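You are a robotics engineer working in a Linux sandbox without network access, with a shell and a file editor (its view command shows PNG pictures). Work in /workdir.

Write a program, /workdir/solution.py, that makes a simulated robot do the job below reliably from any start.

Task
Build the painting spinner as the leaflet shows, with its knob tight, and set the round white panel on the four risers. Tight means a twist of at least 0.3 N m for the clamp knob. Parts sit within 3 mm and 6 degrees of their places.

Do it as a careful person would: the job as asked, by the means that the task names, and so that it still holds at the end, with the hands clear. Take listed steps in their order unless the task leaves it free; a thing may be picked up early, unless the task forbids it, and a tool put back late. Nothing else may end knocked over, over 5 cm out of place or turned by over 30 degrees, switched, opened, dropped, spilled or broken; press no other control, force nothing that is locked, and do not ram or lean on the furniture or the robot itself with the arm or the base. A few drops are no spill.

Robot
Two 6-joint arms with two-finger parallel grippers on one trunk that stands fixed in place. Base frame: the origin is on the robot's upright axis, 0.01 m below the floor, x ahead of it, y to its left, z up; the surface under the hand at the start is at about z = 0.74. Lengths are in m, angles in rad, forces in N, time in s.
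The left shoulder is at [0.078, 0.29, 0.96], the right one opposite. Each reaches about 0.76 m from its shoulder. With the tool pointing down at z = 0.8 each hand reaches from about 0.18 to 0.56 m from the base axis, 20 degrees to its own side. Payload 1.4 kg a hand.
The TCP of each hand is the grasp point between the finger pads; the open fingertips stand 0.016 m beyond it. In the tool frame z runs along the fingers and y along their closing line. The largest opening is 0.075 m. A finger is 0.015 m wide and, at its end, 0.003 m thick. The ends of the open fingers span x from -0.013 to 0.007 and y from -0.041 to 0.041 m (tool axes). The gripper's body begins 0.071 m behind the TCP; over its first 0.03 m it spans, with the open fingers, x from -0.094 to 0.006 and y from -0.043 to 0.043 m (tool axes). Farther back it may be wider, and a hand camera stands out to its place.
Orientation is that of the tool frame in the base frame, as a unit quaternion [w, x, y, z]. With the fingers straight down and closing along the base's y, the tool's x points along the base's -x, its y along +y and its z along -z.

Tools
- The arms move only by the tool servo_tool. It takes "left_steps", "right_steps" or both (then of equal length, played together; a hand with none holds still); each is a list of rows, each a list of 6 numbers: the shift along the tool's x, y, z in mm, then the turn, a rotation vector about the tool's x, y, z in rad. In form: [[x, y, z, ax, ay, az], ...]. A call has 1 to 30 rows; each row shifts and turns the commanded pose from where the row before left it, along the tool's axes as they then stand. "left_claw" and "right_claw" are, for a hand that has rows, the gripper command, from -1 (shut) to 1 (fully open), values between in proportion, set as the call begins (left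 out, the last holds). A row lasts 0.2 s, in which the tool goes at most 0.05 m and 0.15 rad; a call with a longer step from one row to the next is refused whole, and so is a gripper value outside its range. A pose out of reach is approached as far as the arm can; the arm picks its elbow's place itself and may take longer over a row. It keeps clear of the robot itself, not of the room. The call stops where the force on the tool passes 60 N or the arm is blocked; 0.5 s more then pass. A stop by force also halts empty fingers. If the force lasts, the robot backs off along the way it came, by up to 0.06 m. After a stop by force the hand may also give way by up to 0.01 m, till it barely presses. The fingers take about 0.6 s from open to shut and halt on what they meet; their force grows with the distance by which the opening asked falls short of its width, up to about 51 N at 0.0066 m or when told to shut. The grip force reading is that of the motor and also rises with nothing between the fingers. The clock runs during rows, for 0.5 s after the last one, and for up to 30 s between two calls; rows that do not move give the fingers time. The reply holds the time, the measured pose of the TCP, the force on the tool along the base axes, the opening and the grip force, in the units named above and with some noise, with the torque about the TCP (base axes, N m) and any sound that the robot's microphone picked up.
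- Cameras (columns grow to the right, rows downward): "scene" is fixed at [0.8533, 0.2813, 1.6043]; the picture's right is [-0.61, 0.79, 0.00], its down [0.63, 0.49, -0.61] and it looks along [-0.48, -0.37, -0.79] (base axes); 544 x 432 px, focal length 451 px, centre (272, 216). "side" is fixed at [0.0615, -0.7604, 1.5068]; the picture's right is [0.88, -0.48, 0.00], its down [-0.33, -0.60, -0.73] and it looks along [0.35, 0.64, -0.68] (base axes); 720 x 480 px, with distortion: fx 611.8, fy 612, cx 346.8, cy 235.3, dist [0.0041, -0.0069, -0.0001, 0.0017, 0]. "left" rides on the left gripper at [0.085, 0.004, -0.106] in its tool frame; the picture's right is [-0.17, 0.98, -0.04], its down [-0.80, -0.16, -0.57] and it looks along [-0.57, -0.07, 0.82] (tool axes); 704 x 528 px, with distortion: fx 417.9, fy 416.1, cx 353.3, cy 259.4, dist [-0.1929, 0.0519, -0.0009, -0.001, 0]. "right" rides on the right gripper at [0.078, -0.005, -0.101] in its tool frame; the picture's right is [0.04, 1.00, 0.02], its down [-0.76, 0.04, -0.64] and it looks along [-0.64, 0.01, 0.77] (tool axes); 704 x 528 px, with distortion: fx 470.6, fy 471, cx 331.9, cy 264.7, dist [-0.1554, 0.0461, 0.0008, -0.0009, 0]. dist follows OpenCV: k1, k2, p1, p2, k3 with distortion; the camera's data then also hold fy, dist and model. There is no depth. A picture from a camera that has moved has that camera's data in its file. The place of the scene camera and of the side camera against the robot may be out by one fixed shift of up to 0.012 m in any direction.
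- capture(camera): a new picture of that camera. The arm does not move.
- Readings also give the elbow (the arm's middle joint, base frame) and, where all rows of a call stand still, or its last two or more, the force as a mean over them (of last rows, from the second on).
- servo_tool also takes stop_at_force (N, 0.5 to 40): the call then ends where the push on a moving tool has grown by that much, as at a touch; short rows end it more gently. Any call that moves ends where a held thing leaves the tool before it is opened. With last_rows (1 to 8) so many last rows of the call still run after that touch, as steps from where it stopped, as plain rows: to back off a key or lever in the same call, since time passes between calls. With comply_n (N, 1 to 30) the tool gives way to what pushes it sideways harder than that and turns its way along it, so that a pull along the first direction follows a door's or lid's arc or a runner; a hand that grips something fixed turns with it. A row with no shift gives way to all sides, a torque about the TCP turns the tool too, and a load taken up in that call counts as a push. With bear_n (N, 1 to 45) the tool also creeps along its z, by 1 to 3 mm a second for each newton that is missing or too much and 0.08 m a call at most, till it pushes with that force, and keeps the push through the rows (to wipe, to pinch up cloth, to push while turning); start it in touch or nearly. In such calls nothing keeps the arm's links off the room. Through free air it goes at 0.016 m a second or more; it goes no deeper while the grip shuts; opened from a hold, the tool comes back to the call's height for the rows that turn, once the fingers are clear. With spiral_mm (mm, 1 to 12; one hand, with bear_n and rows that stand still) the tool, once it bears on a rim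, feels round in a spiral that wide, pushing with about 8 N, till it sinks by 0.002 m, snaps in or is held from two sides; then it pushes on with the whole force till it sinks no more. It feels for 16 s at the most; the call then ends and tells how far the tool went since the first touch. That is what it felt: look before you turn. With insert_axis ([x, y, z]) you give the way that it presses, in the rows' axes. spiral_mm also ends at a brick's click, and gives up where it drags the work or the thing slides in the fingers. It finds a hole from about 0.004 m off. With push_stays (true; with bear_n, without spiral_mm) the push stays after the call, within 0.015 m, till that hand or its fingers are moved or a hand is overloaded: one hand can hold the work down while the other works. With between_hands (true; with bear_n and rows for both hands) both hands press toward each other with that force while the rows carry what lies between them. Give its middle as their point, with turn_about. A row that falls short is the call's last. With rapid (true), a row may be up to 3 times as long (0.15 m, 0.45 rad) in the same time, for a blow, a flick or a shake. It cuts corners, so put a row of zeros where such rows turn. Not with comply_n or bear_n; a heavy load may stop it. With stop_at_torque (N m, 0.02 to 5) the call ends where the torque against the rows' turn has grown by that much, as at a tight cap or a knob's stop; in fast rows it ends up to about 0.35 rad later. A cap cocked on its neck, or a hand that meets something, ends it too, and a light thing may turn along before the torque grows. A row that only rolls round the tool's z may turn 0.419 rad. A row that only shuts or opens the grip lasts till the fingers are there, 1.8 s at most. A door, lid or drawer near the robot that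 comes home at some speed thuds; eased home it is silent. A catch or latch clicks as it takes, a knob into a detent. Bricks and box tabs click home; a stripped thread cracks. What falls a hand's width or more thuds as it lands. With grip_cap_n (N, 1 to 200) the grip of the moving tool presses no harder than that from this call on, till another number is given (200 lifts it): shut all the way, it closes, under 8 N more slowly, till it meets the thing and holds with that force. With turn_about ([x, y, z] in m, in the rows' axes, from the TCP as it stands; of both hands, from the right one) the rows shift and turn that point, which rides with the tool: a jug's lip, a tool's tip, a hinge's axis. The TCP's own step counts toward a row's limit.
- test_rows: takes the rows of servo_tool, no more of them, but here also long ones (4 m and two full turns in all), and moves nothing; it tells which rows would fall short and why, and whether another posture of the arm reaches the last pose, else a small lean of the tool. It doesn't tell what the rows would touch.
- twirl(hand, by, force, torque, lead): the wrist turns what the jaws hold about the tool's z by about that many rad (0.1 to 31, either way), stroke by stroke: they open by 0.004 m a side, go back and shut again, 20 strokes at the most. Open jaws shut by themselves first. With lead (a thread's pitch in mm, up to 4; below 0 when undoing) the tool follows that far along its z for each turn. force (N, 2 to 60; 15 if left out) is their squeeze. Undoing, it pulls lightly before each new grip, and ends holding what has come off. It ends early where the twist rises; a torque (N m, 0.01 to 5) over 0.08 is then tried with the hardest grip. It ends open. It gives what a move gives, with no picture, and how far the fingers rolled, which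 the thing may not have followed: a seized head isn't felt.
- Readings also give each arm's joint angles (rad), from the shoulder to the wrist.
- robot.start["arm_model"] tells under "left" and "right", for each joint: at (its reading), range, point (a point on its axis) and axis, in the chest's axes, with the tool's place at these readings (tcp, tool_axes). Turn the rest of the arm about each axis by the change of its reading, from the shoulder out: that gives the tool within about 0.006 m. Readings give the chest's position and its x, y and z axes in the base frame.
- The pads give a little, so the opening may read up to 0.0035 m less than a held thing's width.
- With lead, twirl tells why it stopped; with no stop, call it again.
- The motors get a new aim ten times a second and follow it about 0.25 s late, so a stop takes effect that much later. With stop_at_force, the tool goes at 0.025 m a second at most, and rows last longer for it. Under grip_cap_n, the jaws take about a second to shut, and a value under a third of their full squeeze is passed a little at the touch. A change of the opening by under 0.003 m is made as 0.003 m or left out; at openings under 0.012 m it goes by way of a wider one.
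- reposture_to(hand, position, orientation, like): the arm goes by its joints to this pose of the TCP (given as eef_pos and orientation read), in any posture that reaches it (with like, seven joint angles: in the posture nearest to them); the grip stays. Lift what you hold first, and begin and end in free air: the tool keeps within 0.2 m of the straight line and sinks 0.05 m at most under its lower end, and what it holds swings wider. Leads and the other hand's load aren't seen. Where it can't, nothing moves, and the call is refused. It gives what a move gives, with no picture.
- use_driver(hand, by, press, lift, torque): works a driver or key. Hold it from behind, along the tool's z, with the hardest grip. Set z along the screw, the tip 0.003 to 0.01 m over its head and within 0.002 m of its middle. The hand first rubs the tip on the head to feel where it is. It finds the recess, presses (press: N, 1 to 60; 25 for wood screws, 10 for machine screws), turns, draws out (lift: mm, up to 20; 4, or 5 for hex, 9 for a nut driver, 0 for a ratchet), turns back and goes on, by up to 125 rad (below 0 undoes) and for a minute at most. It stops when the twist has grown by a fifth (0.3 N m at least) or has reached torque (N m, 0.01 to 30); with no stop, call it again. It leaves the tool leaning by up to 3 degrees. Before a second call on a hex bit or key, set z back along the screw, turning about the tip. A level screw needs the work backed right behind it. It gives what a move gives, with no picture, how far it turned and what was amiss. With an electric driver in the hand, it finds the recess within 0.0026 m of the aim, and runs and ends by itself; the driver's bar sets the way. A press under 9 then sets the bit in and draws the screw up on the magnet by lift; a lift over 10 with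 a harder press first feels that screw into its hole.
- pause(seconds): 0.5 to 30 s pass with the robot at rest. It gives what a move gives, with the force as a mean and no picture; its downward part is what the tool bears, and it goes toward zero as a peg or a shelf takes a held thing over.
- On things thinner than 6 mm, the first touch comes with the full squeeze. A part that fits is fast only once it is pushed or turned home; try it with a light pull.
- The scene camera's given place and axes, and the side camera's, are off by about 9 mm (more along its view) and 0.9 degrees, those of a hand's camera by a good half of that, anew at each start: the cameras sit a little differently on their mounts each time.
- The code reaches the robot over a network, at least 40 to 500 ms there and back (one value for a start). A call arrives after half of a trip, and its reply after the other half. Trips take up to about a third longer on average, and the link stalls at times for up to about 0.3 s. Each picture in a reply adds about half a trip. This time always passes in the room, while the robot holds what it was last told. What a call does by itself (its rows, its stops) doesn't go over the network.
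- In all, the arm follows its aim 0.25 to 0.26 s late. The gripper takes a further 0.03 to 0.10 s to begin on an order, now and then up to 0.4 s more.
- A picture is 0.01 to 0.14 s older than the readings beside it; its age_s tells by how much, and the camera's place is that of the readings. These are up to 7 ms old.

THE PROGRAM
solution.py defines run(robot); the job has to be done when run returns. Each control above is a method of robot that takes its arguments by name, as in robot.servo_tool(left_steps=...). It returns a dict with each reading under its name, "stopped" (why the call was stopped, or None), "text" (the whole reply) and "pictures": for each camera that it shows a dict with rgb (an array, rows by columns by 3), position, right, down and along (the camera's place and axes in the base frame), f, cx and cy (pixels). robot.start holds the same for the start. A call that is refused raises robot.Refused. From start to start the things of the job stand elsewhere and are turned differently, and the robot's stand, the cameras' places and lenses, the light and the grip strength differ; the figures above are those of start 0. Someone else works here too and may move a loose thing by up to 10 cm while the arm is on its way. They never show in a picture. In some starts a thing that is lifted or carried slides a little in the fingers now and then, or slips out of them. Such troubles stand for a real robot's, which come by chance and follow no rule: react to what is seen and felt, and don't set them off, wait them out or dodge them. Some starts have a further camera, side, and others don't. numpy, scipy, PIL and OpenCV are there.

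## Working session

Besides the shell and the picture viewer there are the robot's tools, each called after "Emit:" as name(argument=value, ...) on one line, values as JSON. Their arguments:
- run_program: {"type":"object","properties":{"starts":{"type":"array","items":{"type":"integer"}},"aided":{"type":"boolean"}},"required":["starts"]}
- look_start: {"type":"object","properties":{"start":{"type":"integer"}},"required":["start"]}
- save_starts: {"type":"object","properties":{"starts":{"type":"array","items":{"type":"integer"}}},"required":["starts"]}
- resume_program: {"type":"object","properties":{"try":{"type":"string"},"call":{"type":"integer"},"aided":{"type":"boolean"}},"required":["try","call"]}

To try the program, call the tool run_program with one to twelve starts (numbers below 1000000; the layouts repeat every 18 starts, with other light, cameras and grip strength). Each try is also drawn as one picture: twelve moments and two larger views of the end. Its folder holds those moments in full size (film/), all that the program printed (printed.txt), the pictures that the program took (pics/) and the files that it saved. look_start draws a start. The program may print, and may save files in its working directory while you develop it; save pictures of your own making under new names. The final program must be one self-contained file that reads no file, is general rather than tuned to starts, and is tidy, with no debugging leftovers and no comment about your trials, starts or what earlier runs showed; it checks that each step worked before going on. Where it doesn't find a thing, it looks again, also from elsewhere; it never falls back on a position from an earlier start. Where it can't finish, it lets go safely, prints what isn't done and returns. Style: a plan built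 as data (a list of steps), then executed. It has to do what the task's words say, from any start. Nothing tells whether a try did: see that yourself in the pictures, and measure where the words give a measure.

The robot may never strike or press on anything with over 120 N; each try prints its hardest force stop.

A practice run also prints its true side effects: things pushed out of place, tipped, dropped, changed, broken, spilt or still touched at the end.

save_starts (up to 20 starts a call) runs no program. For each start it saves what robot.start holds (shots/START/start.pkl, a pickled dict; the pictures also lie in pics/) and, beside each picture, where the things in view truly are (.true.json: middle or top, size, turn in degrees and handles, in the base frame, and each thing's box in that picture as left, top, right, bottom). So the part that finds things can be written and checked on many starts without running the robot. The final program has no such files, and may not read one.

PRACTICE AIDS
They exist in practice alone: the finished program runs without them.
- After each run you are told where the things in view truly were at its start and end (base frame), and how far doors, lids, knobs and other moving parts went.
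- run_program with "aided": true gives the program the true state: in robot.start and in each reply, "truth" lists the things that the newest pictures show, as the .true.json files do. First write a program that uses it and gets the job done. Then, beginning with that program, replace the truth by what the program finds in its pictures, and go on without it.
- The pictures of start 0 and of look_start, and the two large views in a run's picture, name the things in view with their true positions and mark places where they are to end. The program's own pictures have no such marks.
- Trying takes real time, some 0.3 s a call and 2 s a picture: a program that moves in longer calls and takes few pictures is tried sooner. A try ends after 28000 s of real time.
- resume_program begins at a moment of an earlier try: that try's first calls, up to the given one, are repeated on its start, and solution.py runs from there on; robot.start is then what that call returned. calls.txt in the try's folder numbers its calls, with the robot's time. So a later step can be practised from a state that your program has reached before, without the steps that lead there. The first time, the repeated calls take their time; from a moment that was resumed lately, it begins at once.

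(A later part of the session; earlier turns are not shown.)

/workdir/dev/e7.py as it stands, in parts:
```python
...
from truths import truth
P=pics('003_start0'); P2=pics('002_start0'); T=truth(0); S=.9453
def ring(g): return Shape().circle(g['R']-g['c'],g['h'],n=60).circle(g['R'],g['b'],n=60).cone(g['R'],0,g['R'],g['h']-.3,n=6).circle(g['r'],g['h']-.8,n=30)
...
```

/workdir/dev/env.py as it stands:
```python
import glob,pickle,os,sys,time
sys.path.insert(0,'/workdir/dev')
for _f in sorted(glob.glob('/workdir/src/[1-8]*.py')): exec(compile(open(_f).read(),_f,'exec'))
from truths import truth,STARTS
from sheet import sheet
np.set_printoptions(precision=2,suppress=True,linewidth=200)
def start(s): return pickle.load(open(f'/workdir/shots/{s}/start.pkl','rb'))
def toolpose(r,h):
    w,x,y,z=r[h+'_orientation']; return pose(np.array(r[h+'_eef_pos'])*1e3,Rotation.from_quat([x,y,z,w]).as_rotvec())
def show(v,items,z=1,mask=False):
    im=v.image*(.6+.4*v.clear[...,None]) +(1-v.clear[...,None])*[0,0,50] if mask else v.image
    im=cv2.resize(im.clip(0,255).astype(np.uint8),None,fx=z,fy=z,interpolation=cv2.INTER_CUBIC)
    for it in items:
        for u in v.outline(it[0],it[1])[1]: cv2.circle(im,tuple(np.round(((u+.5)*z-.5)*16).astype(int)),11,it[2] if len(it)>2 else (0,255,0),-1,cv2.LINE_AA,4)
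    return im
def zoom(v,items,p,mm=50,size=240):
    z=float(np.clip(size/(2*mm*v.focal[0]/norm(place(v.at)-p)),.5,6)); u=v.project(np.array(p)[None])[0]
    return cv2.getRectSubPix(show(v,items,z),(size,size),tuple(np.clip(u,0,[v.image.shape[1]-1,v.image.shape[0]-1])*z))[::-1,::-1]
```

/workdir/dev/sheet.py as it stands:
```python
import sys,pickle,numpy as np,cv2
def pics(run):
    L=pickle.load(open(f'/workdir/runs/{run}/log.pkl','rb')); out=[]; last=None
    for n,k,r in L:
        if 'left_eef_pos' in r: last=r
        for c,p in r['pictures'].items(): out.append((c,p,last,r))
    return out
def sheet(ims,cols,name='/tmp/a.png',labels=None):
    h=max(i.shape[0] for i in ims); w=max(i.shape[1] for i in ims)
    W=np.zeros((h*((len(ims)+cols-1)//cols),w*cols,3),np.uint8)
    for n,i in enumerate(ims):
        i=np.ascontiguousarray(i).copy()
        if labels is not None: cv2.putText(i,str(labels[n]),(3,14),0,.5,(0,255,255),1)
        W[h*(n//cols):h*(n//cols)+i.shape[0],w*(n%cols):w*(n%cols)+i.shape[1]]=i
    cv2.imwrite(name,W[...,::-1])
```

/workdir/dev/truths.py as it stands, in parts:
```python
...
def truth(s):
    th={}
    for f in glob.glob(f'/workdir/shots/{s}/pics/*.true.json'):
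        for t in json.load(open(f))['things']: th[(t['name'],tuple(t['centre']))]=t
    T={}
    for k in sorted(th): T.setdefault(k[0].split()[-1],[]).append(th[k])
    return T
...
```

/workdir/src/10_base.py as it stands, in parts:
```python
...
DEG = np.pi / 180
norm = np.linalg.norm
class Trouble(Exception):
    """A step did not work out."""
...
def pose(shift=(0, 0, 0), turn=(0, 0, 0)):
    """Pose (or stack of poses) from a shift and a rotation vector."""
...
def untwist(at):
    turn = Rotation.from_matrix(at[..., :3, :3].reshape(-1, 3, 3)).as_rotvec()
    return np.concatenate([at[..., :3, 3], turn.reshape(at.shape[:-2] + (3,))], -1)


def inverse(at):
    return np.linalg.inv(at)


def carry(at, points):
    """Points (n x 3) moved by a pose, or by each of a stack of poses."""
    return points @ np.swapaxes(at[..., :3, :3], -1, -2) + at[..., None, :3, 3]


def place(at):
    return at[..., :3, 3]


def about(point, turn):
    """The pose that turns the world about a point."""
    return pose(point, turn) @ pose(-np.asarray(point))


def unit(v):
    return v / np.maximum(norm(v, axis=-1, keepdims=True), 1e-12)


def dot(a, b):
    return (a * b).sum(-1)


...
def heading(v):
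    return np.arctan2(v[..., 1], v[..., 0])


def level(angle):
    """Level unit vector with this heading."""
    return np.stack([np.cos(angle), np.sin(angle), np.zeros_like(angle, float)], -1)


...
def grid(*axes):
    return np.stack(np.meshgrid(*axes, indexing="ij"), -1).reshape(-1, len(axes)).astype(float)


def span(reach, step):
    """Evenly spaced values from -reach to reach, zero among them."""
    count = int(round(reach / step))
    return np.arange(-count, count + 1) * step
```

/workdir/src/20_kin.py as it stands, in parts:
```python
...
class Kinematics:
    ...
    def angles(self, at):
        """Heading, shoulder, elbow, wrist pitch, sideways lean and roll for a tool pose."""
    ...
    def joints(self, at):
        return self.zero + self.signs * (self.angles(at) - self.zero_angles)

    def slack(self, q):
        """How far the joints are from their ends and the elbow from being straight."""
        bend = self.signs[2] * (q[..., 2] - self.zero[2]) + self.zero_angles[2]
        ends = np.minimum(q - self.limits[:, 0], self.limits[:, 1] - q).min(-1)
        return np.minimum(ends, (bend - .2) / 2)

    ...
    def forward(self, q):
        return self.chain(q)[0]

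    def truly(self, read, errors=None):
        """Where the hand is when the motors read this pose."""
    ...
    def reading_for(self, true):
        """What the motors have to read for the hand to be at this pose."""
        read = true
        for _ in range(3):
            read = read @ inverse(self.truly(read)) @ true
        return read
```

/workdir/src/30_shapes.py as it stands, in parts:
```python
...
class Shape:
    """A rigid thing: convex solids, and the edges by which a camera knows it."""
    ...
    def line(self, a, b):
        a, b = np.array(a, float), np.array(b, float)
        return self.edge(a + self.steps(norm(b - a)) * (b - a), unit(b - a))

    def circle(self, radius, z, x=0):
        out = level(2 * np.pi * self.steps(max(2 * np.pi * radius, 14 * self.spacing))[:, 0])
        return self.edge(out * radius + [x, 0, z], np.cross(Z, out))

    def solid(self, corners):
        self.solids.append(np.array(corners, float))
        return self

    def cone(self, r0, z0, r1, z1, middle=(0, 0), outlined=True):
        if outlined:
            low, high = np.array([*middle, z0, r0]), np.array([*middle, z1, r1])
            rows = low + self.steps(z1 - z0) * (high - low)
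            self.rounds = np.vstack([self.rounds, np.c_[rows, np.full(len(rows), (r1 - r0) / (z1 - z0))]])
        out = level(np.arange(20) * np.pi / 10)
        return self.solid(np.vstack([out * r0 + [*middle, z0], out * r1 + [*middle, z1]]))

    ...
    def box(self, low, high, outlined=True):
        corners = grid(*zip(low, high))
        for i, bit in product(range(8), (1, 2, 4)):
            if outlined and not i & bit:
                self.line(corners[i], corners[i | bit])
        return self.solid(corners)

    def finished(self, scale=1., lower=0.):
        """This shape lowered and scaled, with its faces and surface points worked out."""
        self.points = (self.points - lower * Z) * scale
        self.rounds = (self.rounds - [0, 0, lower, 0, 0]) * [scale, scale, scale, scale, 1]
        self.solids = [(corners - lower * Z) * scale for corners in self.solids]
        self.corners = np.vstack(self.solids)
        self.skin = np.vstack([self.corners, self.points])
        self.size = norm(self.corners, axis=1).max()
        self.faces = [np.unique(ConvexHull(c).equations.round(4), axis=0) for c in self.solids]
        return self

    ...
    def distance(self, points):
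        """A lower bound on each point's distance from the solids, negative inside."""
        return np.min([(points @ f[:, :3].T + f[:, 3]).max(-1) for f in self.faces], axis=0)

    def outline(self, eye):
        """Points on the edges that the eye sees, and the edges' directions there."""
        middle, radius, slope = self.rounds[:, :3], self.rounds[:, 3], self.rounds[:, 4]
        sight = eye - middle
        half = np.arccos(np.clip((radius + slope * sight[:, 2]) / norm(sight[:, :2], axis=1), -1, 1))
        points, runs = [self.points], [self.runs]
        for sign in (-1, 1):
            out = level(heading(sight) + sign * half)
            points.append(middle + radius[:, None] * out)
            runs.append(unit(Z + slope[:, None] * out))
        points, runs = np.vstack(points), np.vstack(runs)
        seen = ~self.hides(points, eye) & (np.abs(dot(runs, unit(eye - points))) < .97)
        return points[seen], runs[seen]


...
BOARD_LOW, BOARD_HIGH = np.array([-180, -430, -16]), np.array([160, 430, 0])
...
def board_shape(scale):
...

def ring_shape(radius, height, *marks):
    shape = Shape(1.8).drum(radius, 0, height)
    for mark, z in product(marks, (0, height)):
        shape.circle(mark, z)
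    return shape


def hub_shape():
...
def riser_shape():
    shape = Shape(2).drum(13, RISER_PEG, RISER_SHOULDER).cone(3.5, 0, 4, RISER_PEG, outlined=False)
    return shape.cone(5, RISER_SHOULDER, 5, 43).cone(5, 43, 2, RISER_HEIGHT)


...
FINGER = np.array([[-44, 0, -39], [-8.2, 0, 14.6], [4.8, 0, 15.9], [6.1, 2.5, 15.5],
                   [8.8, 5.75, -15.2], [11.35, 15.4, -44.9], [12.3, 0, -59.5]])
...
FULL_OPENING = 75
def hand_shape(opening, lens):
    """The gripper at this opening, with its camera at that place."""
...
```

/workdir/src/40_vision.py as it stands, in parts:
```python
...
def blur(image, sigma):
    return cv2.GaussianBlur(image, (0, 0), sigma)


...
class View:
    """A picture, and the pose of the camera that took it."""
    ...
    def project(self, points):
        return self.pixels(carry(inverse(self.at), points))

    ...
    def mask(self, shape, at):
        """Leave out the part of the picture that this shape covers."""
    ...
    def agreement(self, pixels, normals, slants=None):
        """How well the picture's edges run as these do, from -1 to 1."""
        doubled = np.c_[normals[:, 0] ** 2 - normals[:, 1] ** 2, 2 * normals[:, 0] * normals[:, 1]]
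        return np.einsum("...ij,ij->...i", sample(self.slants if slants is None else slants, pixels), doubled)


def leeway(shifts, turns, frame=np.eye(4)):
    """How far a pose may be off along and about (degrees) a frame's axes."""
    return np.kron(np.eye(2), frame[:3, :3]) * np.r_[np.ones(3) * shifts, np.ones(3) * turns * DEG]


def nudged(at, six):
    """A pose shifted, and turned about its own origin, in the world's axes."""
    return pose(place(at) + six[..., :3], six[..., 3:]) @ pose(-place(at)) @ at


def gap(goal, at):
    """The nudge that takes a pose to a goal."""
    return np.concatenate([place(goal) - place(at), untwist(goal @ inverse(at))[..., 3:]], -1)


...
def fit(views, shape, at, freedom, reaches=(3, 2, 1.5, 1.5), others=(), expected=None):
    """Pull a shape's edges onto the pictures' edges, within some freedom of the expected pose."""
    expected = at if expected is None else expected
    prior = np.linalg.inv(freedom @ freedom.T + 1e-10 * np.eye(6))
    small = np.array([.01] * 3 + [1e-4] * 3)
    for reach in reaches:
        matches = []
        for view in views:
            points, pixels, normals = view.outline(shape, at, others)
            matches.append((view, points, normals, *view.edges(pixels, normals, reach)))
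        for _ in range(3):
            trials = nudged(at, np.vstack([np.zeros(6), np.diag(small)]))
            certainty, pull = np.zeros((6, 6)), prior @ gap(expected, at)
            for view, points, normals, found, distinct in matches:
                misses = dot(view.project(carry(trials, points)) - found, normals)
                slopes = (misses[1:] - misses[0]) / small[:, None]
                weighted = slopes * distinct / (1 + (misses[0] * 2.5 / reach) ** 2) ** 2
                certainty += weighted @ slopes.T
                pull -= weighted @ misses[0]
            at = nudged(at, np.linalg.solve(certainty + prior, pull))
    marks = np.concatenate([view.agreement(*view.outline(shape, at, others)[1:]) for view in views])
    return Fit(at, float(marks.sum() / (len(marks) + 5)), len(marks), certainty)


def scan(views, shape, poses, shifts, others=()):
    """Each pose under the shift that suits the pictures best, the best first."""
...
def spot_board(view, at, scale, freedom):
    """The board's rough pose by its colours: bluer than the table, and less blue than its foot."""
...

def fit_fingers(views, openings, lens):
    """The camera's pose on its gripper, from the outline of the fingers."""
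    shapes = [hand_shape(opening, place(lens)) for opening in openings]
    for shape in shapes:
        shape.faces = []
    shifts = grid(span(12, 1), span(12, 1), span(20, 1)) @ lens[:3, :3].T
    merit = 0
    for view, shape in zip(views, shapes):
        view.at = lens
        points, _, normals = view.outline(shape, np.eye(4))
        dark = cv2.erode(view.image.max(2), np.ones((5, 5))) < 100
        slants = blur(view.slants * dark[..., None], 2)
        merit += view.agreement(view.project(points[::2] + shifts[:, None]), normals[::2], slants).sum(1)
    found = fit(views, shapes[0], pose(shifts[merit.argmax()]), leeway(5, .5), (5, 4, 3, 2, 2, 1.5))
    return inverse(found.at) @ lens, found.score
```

```bash
cd /workdir; python - <<'E'
import re
s=open('src/40_vision.py').read()
a=s.index('def fit_fingers')
s=s[:a]+'''def fit_fingers(view, opening, tool):
    """The camera's pose on its gripper, from the outline of the fingers."""
    lens = inverse(tool) @ view.at
    shape = hand_shape(opening, place(lens))
    shape.faces = []
    shifts = grid(span(12, 1), span(12, 1), span(20, 1)) @ view.at[:3, :3].T
    points, _, normals = view.outline(shape, tool)
    dark = cv2.erode(view.image.max(2), np.ones((5, 5))) < 100
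    pixels = view.project(carry(tool, points[::2]) + shifts[:, None])
    merit = view.agreement(pixels, normals[::2], blur(view.slants * dark[..., None], 2)).sum(1)
    found = fit([view], shape, pose(shifts[merit.argmax()]) @ tool, leeway(5, .5), (5, 4, 3, 2, 2, 1.5))
    return inverse(found.at) @ view.at
'''
open('src/40_vision.py','w').write(s)
s=open('src/30_shapes.py').read()
s=s.replace("self.skin = np.vstack([self.corners, self.points])","self.skin = np.vstack([self.corners, self.points[::3]])")
s=s.replace('''    def outline(self, eye):''','''    def apart(self, poses, other, at, enough=40.):
        """The gap to another shape, for each of these poses."""
        between = inverse(at) @ poses
        gaps = np.full(len(poses), enough)
        near = ((self.distance(place(inverse(between))) < other.size + enough)
                & (other.distance(place(between)) < self.size + enough))
        if near.any():
            gaps[near] = np.minimum(other.distance(carry(between[near], self.skin)).min(1),
                                    self.distance(carry(inverse(between[near]), other.skin)).min(1))
        return np.minimum(gaps, enough)

    def outline(self, eye):''')
s=s.replace('''def ring_shape(''','''def room_shape(scale):
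    """What stands round the board: the table, and the leaflet that leans behind it."""
    shape = Shape().box((-600, -900, -100), (600, 1200, BOARD_LOW[2]), outlined=False)
    leaflet = [grid((x, 400), (-190, 190), [z]) for x, z in ((188, -16), (290, 300))]
    return shape.solid(np.vstack(leaflet)).finished(scale)


def ring_shape(''')
open('src/30_shapes.py','w').write(s)
E
cat > src/50_arm.py <<'E'


# ---------------------------------------------------------------- arms

def eased(count):
    """Shares of a way that starts and ends softly."""
    return (1 - np.cos(np.pi * np.arange(1, count + 1) / count))[:, None] / 2


def pointing(yaw, pitch):
    """The tool's turn with its fingers down, pitched forward and then yawed."""
    yaw, pitch = np.asarray(yaw)[..., None], np.asarray(pitch)[..., None]
    return pose(turn=yaw * Z) @ pose(turn=(np.pi - pitch) * Y)


def rows_between(poses):
    return untwist(inverse(poses[:-1]) @ poses[1:])


class Arm(Kinematics):
    """One arm with its gripper and camera. Its goals are true poses of the tool."""

    def __init__(self, robot, side):
        super().__init__(robot.start, side)
        self.robot, self.side = robot, side
        self.note(robot.start)
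        self.aim = self.read
        self.trim = np.zeros(6)  # what the last picture showed beyond the known errors
        self.load = self.grip = None  # the part in the fingers, and the tool's pose in its frame
        self.lens = fit_fingers(self.picture(), self.opening, self.read)
        self.hands = {}

    @property
    def at(self):
        return nudged(self.truly(self.read), self.trim)

    def reading(self, goal):
        return self.reading_for(nudged(goal, -self.trim))

    def hand(self, opening=None):
        opening = round(self.opening if opening is None else opening)
        if opening not in self.hands:
            self.hands[opening] = hand_shape(opening, place(self.lens))
        return self.hands[opening]

    def bones(self, q):
        """Points along the links, from the elbow to the gripper's body."""
        tool, points, _ = self.chain(q)
        forearm = np.linspace(points[..., 2, :], points[..., 3, :], 6, axis=-2)
        return np.concatenate([forearm, points[..., 4:5, :], carry(tool, self.knuckle)], -2)

    def picture(self):
        return View(self.robot.capture(camera=self.side)["pictures"][self.side])

    def note(self, reply):
        turn = Rotation.from_quat(np.roll(reply[f"{self.side}_orientation"], -1)).as_rotvec()
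        self.read = pose(np.array(reply[f"{self.side}_eef_pos"]) * 1000, turn)
        self.opening = reply[f"{self.side}_width"] * 1000
        self.force, self.moment = (np.array(reply[f"{self.side}_{name}"]) for name in ("ft_force", "moment"))
        self.reply = reply  # dev

    def send(self, aims, **options):
        """Lead the motors through these readings."""
        rows = rows_between(np.concatenate([self.aim[None], aims])).tolist()
        for first in range(0, len(rows), 30):
            reply = self.robot.servo_tool(**{f"{self.side}_steps": rows[first:first + 30]}, **options)
            self.note(reply)
            if reply["stopped"] or any("out of reach" in name for name in reply):
                self.aim = self.read
                trace("HALT", reply["text"])  # dev
                raise Trouble(f"the {self.side} arm stopped short: {reply['stopped'] or 'out of reach'}")
        self.aim = aims[-1]

    def sweep(self, way, pace):
        """Follow a way, given as a function of its share, with at most this many mm a row."""
        rows = rows_between(way(np.vstack([[0], eased(20)])))
        longest = max(norm(rows[:, :3], axis=1).max() / pace, norm(rows[:, 3:], axis=1).max() / .135)
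        self.send(way(eased(max(2, int(20 * longest) + 1))))

    def allow_for_lag(self):
        """In free air, take what the arm falls short of its aim as something to make up for."""
        self.aim = nudged(self.aim, .7 * gap(self.read, self.aim))

    def swing(self, goal):
        """Go to these joint angles."""
        start = self.joints(self.aim)
        self.sweep(lambda share: self.forward(start + share * (goal - start)), 42)

    def push(self, goal, pace=6):
        """Go straight toward a pose, where something may be in the way."""
        start, step = self.aim, gap(self.reading(goal), self.aim)
        self.sweep(lambda share: nudged(start, share * step), pace)

    def glide(self, goal, pace=15):
        """Go straight to a pose through free air."""
        self.push(goal, pace)
        self.allow_for_lag()

    def settle(self, goal, tolerance=.7):
        for _ in range(5):
            miss = gap(goal, self.at)
            if norm(miss[:3] * [1, 1, .6]) < tolerance and norm(miss[3:]) < tolerance * DEG:
                break
            self.glide(goal)

    def open(self, opening):
        """Set the fingers to an opening; 0 grips."""
        claw = float(np.clip(2 * opening / FULL_OPENING - 1, -1, 1))
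        self.send(np.array([self.aim] * 3), **{f"{self.side}_claw": claw})
E
cat > src/60_bench.py <<'E'


# ---------------------------------------------------------------- the bench

class Bench:
    """Where everything is, and how to move and look about among it."""

    HAND_WOBBLE = leeway(.5, .15)  # what the arms' error model leaves unexplained
    BOARD_DOUBT = np.array([60, 60, 20, 1e-5, 1e-5, .2, .05])  # of its pose and the kit's scale

    def __init__(self, robot):
        self.robot = robot
        self.arms = [Arm(robot, side) for side in ("right", "left")]
        self.parts, self.sightings = [], []
        self.doubt = self.BOARD_DOUBT
        self.put_board(pose((480, -120, 750)), .96)

    def put_board(self, at, scale):
        self.board, self.scale = at, scale
        self.board_shape, self.room_shape = board_shape(scale), room_shape(scale)

    def on_board(self, point):
        return carry(self.board, self.scale * np.array([point], float))[0]

    def other(self, arm):
        return self.arms[arm is self.arms[0]]

    def things(self, without=()):
        """Shape and pose of the board and of the parts that lie about."""
        held = [arm.load for arm in self.arms]
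        return [(self.board_shape, self.board)] + [
            (part.shape, part.at) for part in self.parts
            if part.at is not None and part not in held and part not in without]

    # ---- moving

    def room_for(self, shape, poses, without=()):
        things = self.things(without) + [(self.room_shape, self.board)]
        return np.min([shape.apart(poses, *thing) for thing in things], axis=0)

    def room_between(self, arm, q, shapes):
        """The gap to the other arm, for these joint angles and what the arm carries there."""
        other = self.other(arm)
        own, theirs = arm.bones(q), other.bones(other.joints(other.read))
        gaps = [norm(own[:, :, None] - theirs, axis=3).min((1, 2)) - 105,
                other.hand().distance(carry(inverse(other.at), own)).min(1) - 55]
        for shape, poses in shapes:
            gaps.append(shape.apart(poses, other.hand(), other.at) - 5)
            gaps.append(shape.distance(carry(inverse(poses), theirs)).min(1) - 55)
        return np.min(gaps, axis=0)

    def room_along(self, arm, start, goal):
        """The gap round the arm and its load on the way between two postures."""
        q = np.linspace(start, goal, 3 + int(np.abs((goal - start) * [30, 30, 25, 15, 15, 9]).max()))
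        tools = nudged(arm.truly(arm.forward(q)), arm.trim)
        shapes = [(arm.hand(), tools)]
        if arm.load:
            shapes.append((arm.load.shape, tools @ inverse(arm.grip)))
        return np.min([self.room_for(*shape) for shape in shapes] + [self.room_between(arm, q, shapes)], axis=0)

    def retreats(self, arm, read):
        """A posture, and postures higher up and nearer the shoulder that lead away from it."""
        inward = -level(heading(place(read) - arm.root))
        shifts = np.array([up * Z + back * inward for up, back in ((50, 0), (60, 50), (120, 30), (150, 110))])
        q, raised = arm.joints(read), arm.joints(pose(shifts) @ read)
        tucked = np.r_[q[0], self.parked(arm)[1:5], q[5]]
        return [q, *raised[arm.slack(raised) > .03], tucked]

    def parked(self, arm):
        yaw = np.sign(arm.root[1]) * 10 * DEG
        return arm.joints(pose(arm.root + 250 * level(yaw) + 70 * Z) @ pointing(yaw, 10 * DEG))

    def route(self, arm, read, margin):
        """The shortest clear chain of postures to a reading, or None."""
        starts, ends = self.retreats(arm, arm.aim), self.retreats(arm, read)
        chains = [np.array([starts[0], a, b, ends[0]]) for a, b in product(starts, ends)]
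        known = {}

        def clear(a, b):
            key = (*a, *b)
            if key not in known:
                gaps = self.room_along(arm, a, b)
                rise = 4 * np.arange(len(gaps)) - 2
                needed = np.full(len(gaps), float(margin))
                if np.array_equal(a, starts[0]):
                    needed = np.minimum(needed, gaps[0] + rise)
                if np.array_equal(b, ends[0]):
                    needed = np.minimum(needed, gaps[-1] + rise[::-1])
                known[key] = (gaps >= needed).all()
            return known[key]

        for chain in sorted(chains, key=lambda c: np.sqrt(norm(np.diff(c, axis=0), axis=1)).sum()):
            chain = chain[np.r_[True, np.diff(chain, axis=0).any(1)]]
            if all(clear(a, b) for a, b in zip(chain, chain[1:])):
                return chain[1:]
        return None

    def travel(self, arm, goal, margin=22):
        """Bring the tool to a pose, round whatever is in the way."""
        chain = self.route(arm, arm.reading(goal), margin)
        if chain is None:
            raise Trouble(f"the {arm.side} arm has no clear way")
        for q in chain:
            arm.swing(q)
        arm.allow_for_lag()

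    def park(self, arm):
        goal = arm.truly(arm.forward(self.parked(arm)))
        if norm(place(goal) - place(arm.at)) > 20:
            self.travel(arm, goal)

    # ---- looking

    def viewpoints(self, arm, point, distance, yaw, pitch):
        """Tool poses in reach from which the camera sees a point, those most as wished first."""
        choices = grid(span(80, 20) * DEG, np.arange(-30, 41, 10) * DEG, distance * np.array([1, 1.2, 1.5, 2]))
        sight = unit(FINGER[2] + 8 * X - place(arm.lens))
        tools = (pose(point) @ pointing(heading(point - arm.root) + choices[:, 0], choices[:, 1])
                 @ pose(-place(arm.lens) - choices[:, 2:] * sight))
        order = np.argsort(norm((choices - [yaw * DEG, pitch * DEG, distance]) * [1, 2, 1.5 / distance], axis=1))
        return tools[order][arm.slack(arm.joints(arm.reading(tools[order]))) > .08]

    def look_at(self, arm, point, distance=215, yaw=0, pitch=0, margin=25):
        """Take a picture of a point; yaw and pitch are in degrees."""
        for tool in self.viewpoints(arm, point, distance, yaw, pitch):
            q = arm.joints(arm.reading(tool))
            if self.room_along(arm, q, q).min() >= margin:
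                self.travel(arm, tool, margin - 3)
                return self.look(arm)
        raise Trouble(f"the {arm.side} arm can't get a view")

    def look(self, arm):
        """Take a picture, and learn from the board in it where the hand truly is."""
        view = arm.picture()
        arm.trim = np.zeros(6)
        view.at = arm.at @ arm.lens
        view.mask(arm.hand(), arm.at)
        view.mask(self.other(arm).hand(), self.other(arm).at)
        view.arm, view.read = arm, arm.read
        self.register(view)
        return view

    def register(self, view):
        """Fit the board to a picture, and let that correct the arm's errors."""
        arm, others = view.arm, self.things()[1:]
        tool = view.at @ inverse(arm.lens)
        if arm.load:
            others.append((arm.load.shape, tool @ inverse(arm.grip)))
        lever = np.eye(6)
        lever[:3, 3:] = np.cross(np.eye(3), place(self.board) - place(tool)).T
        guesses, freedom, reaches = [self.board], lever @ leeway(2, .6), (4, 3, 2, 1.5)
        if sum(sighting[0] is arm for sighting in self.sightings) < 5:
            freedom, reaches = lever @ leeway(15, 4), (6, 4, 3, 2, 1.5)
            guesses.append(spot_board(view, self.board, self.scale, freedom))
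        found = max((fit([view], self.board_shape, guess, freedom, reaches, others) for guess in guesses),
                    key=lambda result: result.score)
        trim = np.zeros(6)
        if found.score > .4 and found.count > 30:
            certainty, wobble = found.certainty / 4, lever @ self.HAND_WOBBLE
            weight = np.linalg.solve(np.eye(6) + certainty @ wobble @ wobble.T, certainty)
            seen = untwist(inverse(view.at) @ found.at) / np.r_[[self.scale] * 3, 1, 1, 1]
            self.sightings.append((arm, view.read, seen, np.linalg.cholesky(weight + 1e-6 * np.eye(6))))
            self.calibrate()
            shown = arm.truly(view.read) @ arm.lens @ pose(seen[:3] * self.scale, seen[3:])
            trim = self.HAND_WOBBLE @ wobble.T @ weight @ gap(self.board, shown)
        arm.trim = trim
        view.at = nudged(arm.truly(view.read), trim) @ arm.lens
        trace_view(self, view, found, gap(view.at @ inverse(arm.lens), tool))  # dev

    def calibrate(self):
        """Find the arms' errors, the board's pose and the kit's scale that explain all sightings."""
        count = len(Arm.ERROR_SIZE)
        sizes = np.r_[Arm.ERROR_SIZE, Arm.ERROR_SIZE, self.doubt]
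        values = np.r_[self.arms[0].errors, self.arms[1].errors, np.zeros(7)] / sizes
        for rounds in range(3):
            trials = (values + np.vstack([0 * values, 1e-3 * np.eye(len(values))]))[:, None] * sizes
            boards, scales, misses = nudged(self.board, trials[..., -7:-1]), self.scale + trials[..., -1:], []
            for index, arm in enumerate(self.arms):
                own = [sighting[1:] for sighting in self.sightings if sighting[0] is arm]
                if own:
                    read, seen, root = map(np.array, zip(*own))
                    shown = (arm.truly(read, trials[..., index * count:(index + 1) * count])
                             @ arm.lens @ pose(seen[:, :3] * scales, seen[:, 3:]))
                    misses.append(np.einsum("tni,nij->tnj", gap(boards, shown), root))
            misses = np.concatenate(misses, 1)
            if rounds:
                misses /= np.sqrt(1 + dot(misses[0], misses[0]) / 25)[:, None]
            misses = misses.reshape(len(trials), -1)
            slopes = (misses[1:] - misses[0]) / 1e-3
            values = values - np.linalg.solve(slopes @ slopes.T + np.eye(len(values)), slopes @ misses[0] + values)
        self.arms[0].errors, self.arms[1].errors, change = np.split(values * sizes, [count, 2 * count])
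        self.put_board(nudged(self.board, change[:6]), self.scale + change[6])
E
cat > dev/t2.py <<'E'
# replay of the close-ups of run 003 through the calibration
from env import *
from sheet import pics
class R:
    def capture(s,camera): return dict(pictures={camera:s.p or s.start['pictures'][camera]})
P=pics('003_start0'); r=R(); r.start=P[0][2]; r.p=None
b=Bench(r); b.put_board(pose([464,-158,755],Z*5*DEG),.96); V={}
for i,(c,p,l,_) in enumerate(P):
    if c not in('left','right'): continue
    a=b.arms[c=='left']; a.note(l); b.other(a).note(l); r.p=p; t=time.time(); print(i,end=' '); V[i]=b.look(a)
pickle.dump((b.board,b.scale,{i:(v.at,v.clear>0) for i,v in V.items()}),open('t2.pkl','wb'))
print(time.time()-t)
E
cat >> dev/env.py <<'E'
def trace(*a): print(*a)
def trace_view(b,v,f,g): print(v.arm.side[0],'sc %.2f n%d'%(f.score,f.count),'chg %.1f %.2f'%(norm(g[:3]),norm(g[3:])/DEG),'trim %.1f %.2f'%(norm(v.arm.trim[:3]),norm(v.arm.trim[3:])/DEG),'s%.4f'%b.scale,place(b.board).round(1))
E
cd dev; python t2.py
```

```text
1 r sc 0.64 n450 chg 12.2 3.52 trim 0.0 0.01 s0.9595 [ 480.2 -157.2  756.1]
2 l sc 0.64 n494 chg 10.2 3.12 trim 0.0 0.01 s0.9497 [ 478.3 -158.6  759. ]
4 l sc 0.61 n285 chg 1.5 0.50 trim 0.1 0.10 s0.9478 [ 477.3 -158.6  758.1]
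5 l sc 0.61 n156 chg 0.9 0.33 trim 0.1 0.19 s0.9455 [ 476.8 -158.   758.9]
6 l sc 0.62 n278 chg 0.4 0.25 trim 0.1 0.14 s0.9466 [ 477.2 -158.4  758.5]
7 l sc 0.59 n34 chg 1.8 0.26 trim 0.5 0.03 s0.9465 [ 476.5 -158.9  758.8]
8 l sc 0.69 n133 chg 2.1 0.24 trim 0.3 0.11 s0.9486 [ 476.2 -158.4  758.3]
9 l sc 0.64 n51 chg 1.0 0.13 trim 0.3 0.14 s0.9483 [ 475.7 -158.9  758.6]
10 l sc 0.65 n85 chg 0.9 0.15 trim 0.6 0.10 s0.9493 [ 475.5 -159.   758.4]
11 l sc 0.64 n72 chg 0.4 0.17 trim 0.1 0.13 s0.9487 [ 475.2 -158.8  758.6]
12 l sc 0.52 n58 chg 0.4 0.05 trim 0.1 0.04 s0.9489 [ 475.3 -158.9  758.6]
13 l sc 0.60 n69 chg 1.1 0.12 trim 0.6 0.11 s0.9489 [ 475.5 -159.   758.4]
14 l sc 0.44 n58 chg 0.6 0.13 trim 0.1 0.02 s0.9491 [ 475.5 -158.8  758.3]
15 l sc 0.45 n48 chg 0.6 0.10 trim 0.2 0.08 s0.9498 [ 476. -159.  758.]
16 l sc 0.44 n58 chg 0.1 0.06 trim 0.1 0.03 s0.9497 [ 475.9 -159.1  757.9]
17 l sc 0.60 n282 chg 0.7 0.14 trim 0.4 0.12 s0.9512 [ 476.6 -159.8  757.5]
18 l sc 0.51 n177 chg 0.8 0.23 trim 0.4 0.19 s0.9510 [ 476.3 -159.8  757.5]
19 l sc 0.54 n273 chg 1.1 0.37 trim 0.7 0.31 s0.9502 [ 476.1 -159.7  757.6]
20 l sc 0.71 n198 chg 0.3 0.33 trim 0.2 0.21 s0.9508 [ 476.2 -160.   757.6]
21 l sc 0.59 n25 chg 0.0 0.00 trim 0.0 0.00 s0.9508 [ 476.2 -160.   757.6]
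22 l sc 0.75 n172 chg 0.3 0.15 trim 0.2 0.11 s0.9508 [ 476.5 -160.1  757.6]
23 l sc 0.68 n32 chg 0.1 0.07 trim 0.1 0.05 s0.9507 [ 476.4 -160.1  757.5]
24 r sc 0.66 n404 chg 2.5 0.23 trim 0.2 0.05 s0.9504 [ 478.8 -157.9  755.5]
25 r sc 0.65 n364 chg 3.4 0.22 trim 0.4 0.12 s0.9502 [ 481.1 -156.9  756.7]
26 r sc 0.42 n411 chg 1.6 0.95 trim 0.3 0.21 s0.9509 [ 480.9 -156.   754.7]
27 r sc 0.67 n248 chg 2.2 0.32 trim 0.4 0.04 s0.9499 [ 479.3 -157.1  754.8]
28 r sc 0.67 n400 chg 0.8 0.25 trim 0.3 0.17 s0.9489 [ 478.6 -156.9  755.1]
29 r sc 0.71 n312 chg 1.0 0.36 trim 0.4 0.20 s0.9474 [ 478.4 -156.6  754.7]
30 r sc 0.70 n273 chg 0.8 0.19 trim 0.4 0.16 s0.9466 [ 478.1 -156.3  754.6]
31 r sc 0.74 n139 chg 0.9 0.11 trim 0.4 0.06 s0.9466 [ 478.3 -156.4  754.9]
32 r sc 0.68 n348 chg 1.0 0.36 trim 0.5 0.22 s0.9474 [ 477.7 -156.9  754.9]
33 r sc 0.66 n245 chg 0.2 0.13 trim 0.1 0.09 s0.9473 [ 477.7 -156.9  754.9]
34 r sc 0.43 n416 chg 1.5 0.32 trim 0.4 0.13 s0.9468 [ 477.1 -157.   755.3]
35 r sc 0.68 n422 chg 0.2 0.16 trim 0.2 0.14 s0.9469 [ 477.1 -157.   755.4]
36 l sc 0.71 n163 chg 0.5 0.14 trim 0.3 0.09 s0.9471 [ 477.  -157.1  755.2]
37 r sc 0.68 n416 chg 0.8 0.13 trim 0.7 0.13 s0.9472 [ 476.9 -157.1  755.3]
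38 l sc 0.73 n169 chg 0.3 0.16 trim 0.2 0.13 s0.9472 [ 477.  -157.2  755.2]
39 r sc 0.67 n401 chg 0.5 0.09 trim 0.5 0.08 s0.9473 [ 476.9 -157.2  755.3]
40 l sc 0.71 n180 chg 0.2 0.13 trim 0.1 0.11 s0.9473 [ 476.9 -157.3  755.3]
41 r sc 0.67 n421 chg 0.3 0.06 trim 0.3 0.05 s0.9474 [ 477.  -157.3  755.3]
42 l sc 0.69 n189 chg 0.2 0.11 trim 0.1 0.10 s0.9474 [ 477.  -157.3  755.3]
0.10272431373596191
```

```bash
cd /workdir/dev; cat > t3.py <<'E'
from env import *
from sheet import pics
P=pics('003_start0'); B,S,A=pickle.load(open('t2.pkl','rb')); V={}
for i in A: V[i]=View(P[i][1]); V[i].at=A[i][0]; V[i].clear=A[i][1].astype(np.float32)
T=truth(0); W=B@inverse(pose([464,-158,755],Z*5.2*DEG))
def tp(n,i=0): t=T[n][i]; return W@pose(np.array(t['centre'])*1e3,Z*t['yaw']*DEG)@pose(turn=X*t['tilt']*DEG)
if __name__=='__main__':
  ims=[]
  for n,sh,h,vs,mm in[('collar',ring_shape(14,16,7),16,(4,5,7),22),('shield',ring_shape(28,10,7),10,(8,9,15),35),('bearing',ring_shape(19,12,7,9.5,16),12,(12,15,16),26),('hub',hub_shape(),62,(9,12,15,8,11,13),45),('washer',ring_shape(15,3,4.5),3,(17,18,30),22),('riser',riser_shape(),51,(33,34,24),35)]:
    sh=sh.finished(S,h/2); f=fit([V[i] for i in vs],sh,tp(n),leeway(3,[.1,.1,5]),(5,3,2,1.5)); print(n,f.score,gap(f.at,tp(n)))
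    ims+=[zoom(V[i],[(sh,f.at)],place(f.at),mm,260) for i in vs]
  sheet(ims,6)
E
python t3.py
```

```text
collar 0.4802513554465432 [-0.66  0.07  2.58 -0.    0.    0.  ]
shield 0.4460133306544169 [-0.54  0.79  0.95  0.   -0.    0.01]
bearing 0.28814241702353544 [-0.39  0.26  0.41 -0.   -0.    0.  ]
hub 0.22514686415112983 [-0.55  0.24  1.17  0.   -0.   -0.01]
washer 0.496668821264606 [-1.13 -0.09  1.76 -0.   -0.   -0.05]
riser 0.5380367922647405 [ 0.74 -0.6   0.03  0.    0.   -0.01]
```

View /tmp/a.png

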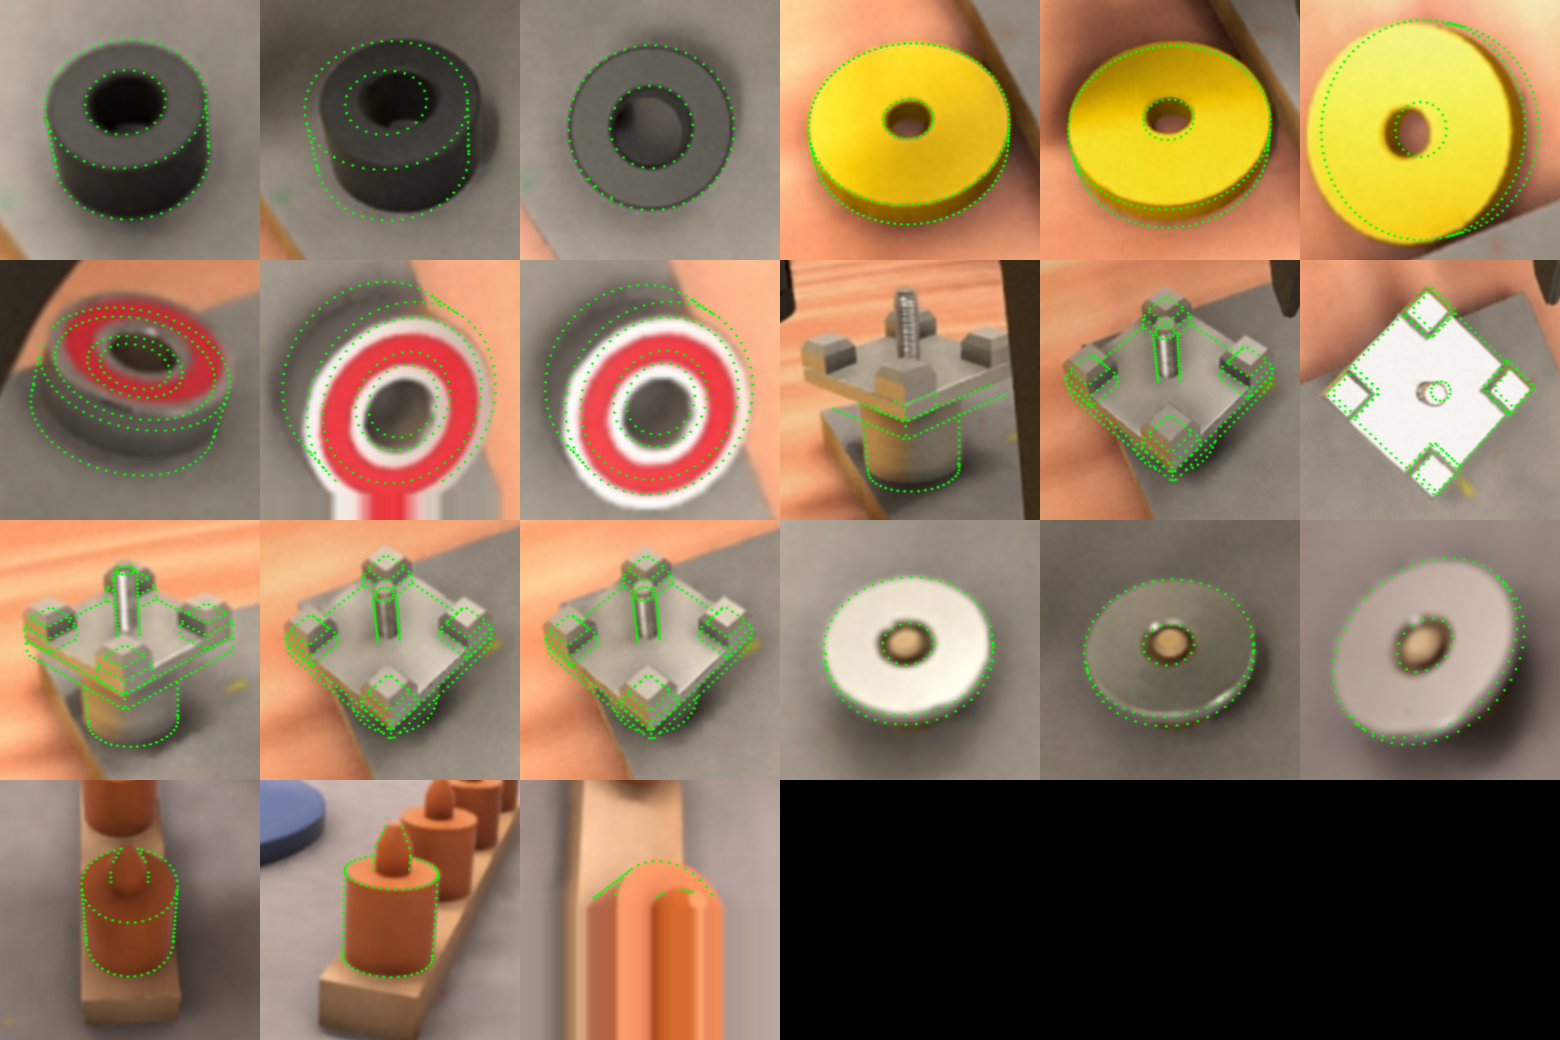

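```bash
cd /workdir/dev; cat > t2.py <<'E'
# replay of the close-ups of run 003 through the calibration
from env import *
import env
from sheet import pics
class R:
    def capture(s,camera): return dict(pictures={camera:s.p or s.start['pictures'][camera]})
P=pics('003_start0'); r=R(); r.start=P[0][2]; r.p=None
env.trace_view=lambda *a:None
b=Bench(r); b.put_board(pose([464,-158,755],Z*5*DEG),.96); V={}
for i,(c,p,l,_) in enumerate(P):
    if c not in('left','right'): continue
    a=b.arms[c=='left']; a.note(l); b.other(a).note(l); r.p=p; V[i]=b.look(a)
b.put_board(b.board,.9453); b.doubt=b.doubt*[1,1,1,1,1,1,1e-4]
for v in V.values():
    b.sightings.pop(0); v.at=v.arm.truly(v.read)@v.arm.lens; b.register(v)
pickle.dump((b.board,b.scale,{i:(v.at,v.clear>0) for i,v in V.items()}),open('t2.pkl','wb'))
print(place(b.board),b.scale)
E
python t2.py; cat > t4.py <<'E'
from t3 import *
def hub(r=17,pb=34,pt=40,cs=45.5,top=49,tw=5,sr=3.9,st=3,w=26,g=12.8):
    shape = Shape(2).cone(r, 0, r, pb).circle(r, 0).box((-w, -w, pb), (w, w, pt)); m=(w+g)/2; h=(w-g)/2
    for x, y in product((-m, m), repeat=2):
        shape.box((x - h, y - h, pt), (x + h, y + h, cs))
        shape.box((x - tw, y - tw, cs), (x + tw, y + tw, top), outlined=False)
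        for a, b in ((X, Y), (-X, Y), (Y, X), (-Y, X)):
            shape.line([x, y, top] + tw * (a - b), [x, y, top] + tw * (a + b))
    shape.spacing = 1.5
    return shape.cone(sr, pt, sr, 62).circle(st, 62).finished(S,31)
def tune(f,P0,at,vs,mm,turn=5):
    ats={i:at for i in vs}
    for rnd,step in enumerate((1,.5,.5,.25,.25)):
        sh=f(**P0)
        for i in vs:
            a=scan([V[i]],sh,[ats[i]],grid(span(5,.5),span(5,.5),[0]))[0] if rnd<2 else ats[i]
            ats[i]=fit([V[i]],sh,a,leeway([3,3,.3],[.1,.1,turn]),(2,1.5,1.5),expected=pose([*place(a)[:2],at[2,3]])@pose(-place(a))@a).at
        def sc(P):
            sh=f(**P); return np.mean([V[i].agreement(*V[i].outline(sh,ats[i])[1:]).mean() for i in vs])
        for k in P0:
            P0[k]=max((P0[k]+d*step for d in(-2,-1,0,1,2)),key=lambda x:sc({**P0,k:x}))
    print(P0,'%.2f'%sc(P0),[gap(ats[i],at)[:3].round(1).tolist() for i in vs])
    return [zoom(V[i],[(f(**P0),ats[i])],place(ats[i]),mm,260) for i in vs]
if __name__=='__main__':
  ims=tune(hub,dict(r=17,pb=34,pt=40,cs=45.5,top=49,tw=5,sr=3.9,st=3,g=12.8),tp('hub'),(9,12,15,8,11,14),45)
  ims+=tune(lambda a,b,c,R:ring_shape(R,12,a,b,c).finished(S,6),dict(a=7,b=9.5,c=16,R=19),tp('bearing'),(12,16),26,.1)
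  ims+=tune(lambda a,R:ring_shape(R,16,a).finished(S,8),dict(a=7,R=14),tp('collar'),(5,7),22,.1)
  ims+=tune(lambda a,R:ring_shape(R,10,a).finished(S,5),dict(a=7,R=28),tp('shield'),(9,15),35,.1)
  def rack(l,w,t,y): return Shape(5).box((-37-l,y-w,0),(-37+l,y+w,t)).finished(S)
  tune(rack,dict(l=104,w=13,t=15,y=-144.6),B,(32,33,34,35),35,.1)
  def arm(hr,n):
    shape = Shape(4).box((n, -12, 0), (150, 12, 14)).box((-150, -12, 0), (-n, 12, 14))
    shape.box((-n-.5, -12, 0), (n+.5, 12, 7)).circle(hr, 0).circle(hr, 7)
    for x, sign, z in product(ARM_HOLES, (-1, 1), (0, ARM_HEIGHT)): shape.circle(hr, z, sign * x)
    return shape.finished(S,7)
  ims+=tune(arm,dict(hr=4.3,n=12.5),tp('arm',1),(30,31),60,2)
  ims+=tune(arm,dict(hr=4.3,n=12.5),tp('arm',0),(18,31),60,2)
  ims+=[zoom(V[i],[],place(tp('knob')),25,260) for i in(21,5)]
  sheet(ims,6)
E
python t4.py
```

```text
[ 475.02 -157.21  755.68] 0.9453007436896819
{'r': 17.5, 'pb': 33.75, 'pt': 38.5, 'cs': 44.75, 'top': 47.75, 'tw': 4.75, 'sr': 3.9, 'st': 3.0, 'g': 12.55} 0.49 [[-2.9, 1.4, 0.1], [-0.3, 0.6, -0.3], [-3.1, 0.3, -0.3], [-1.6, 1.1, -0.0], [-0.4, 0.6, -0.2], [-3.7, 0.3, -0.2]]
{'a': 7.0, 'b': 9.75, 'c': 15.75, 'R': 18.75} 0.70 [[0.2, 0.9, -0.0], [-2.6, 0.6, -0.1]]
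{'a': 7.25, 'R': 14.0} 0.60 [[-1.2, 0.3, -0.1], [-1.0, 0.7, -0.0]]
{'a': 6.25, 'R': 27.75} 0.76 [[-1.8, 0.6, -0.3], [-3.8, 0.2, 0.1]]
{'l': 104.5, 'w': 13.75, 't': 16.5, 'y': -145.1} 0.45 [[-0.3, 0.1, 0.0], [0.3, 0.2, 0.0], [-1.6, -4.3, 0.0], [-4.0, 3.8, -0.0]]
{'hr': 4.05, 'n': 12.5} 0.74 [[-0.6, 0.6, -0.2], [-0.3, 0.8, -0.3]]
{'hr': 4.3, 'n': 11.75} 0.63 [[-0.7, 0.8, -0.4], [-0.9, 0.4, -0.1]]
```

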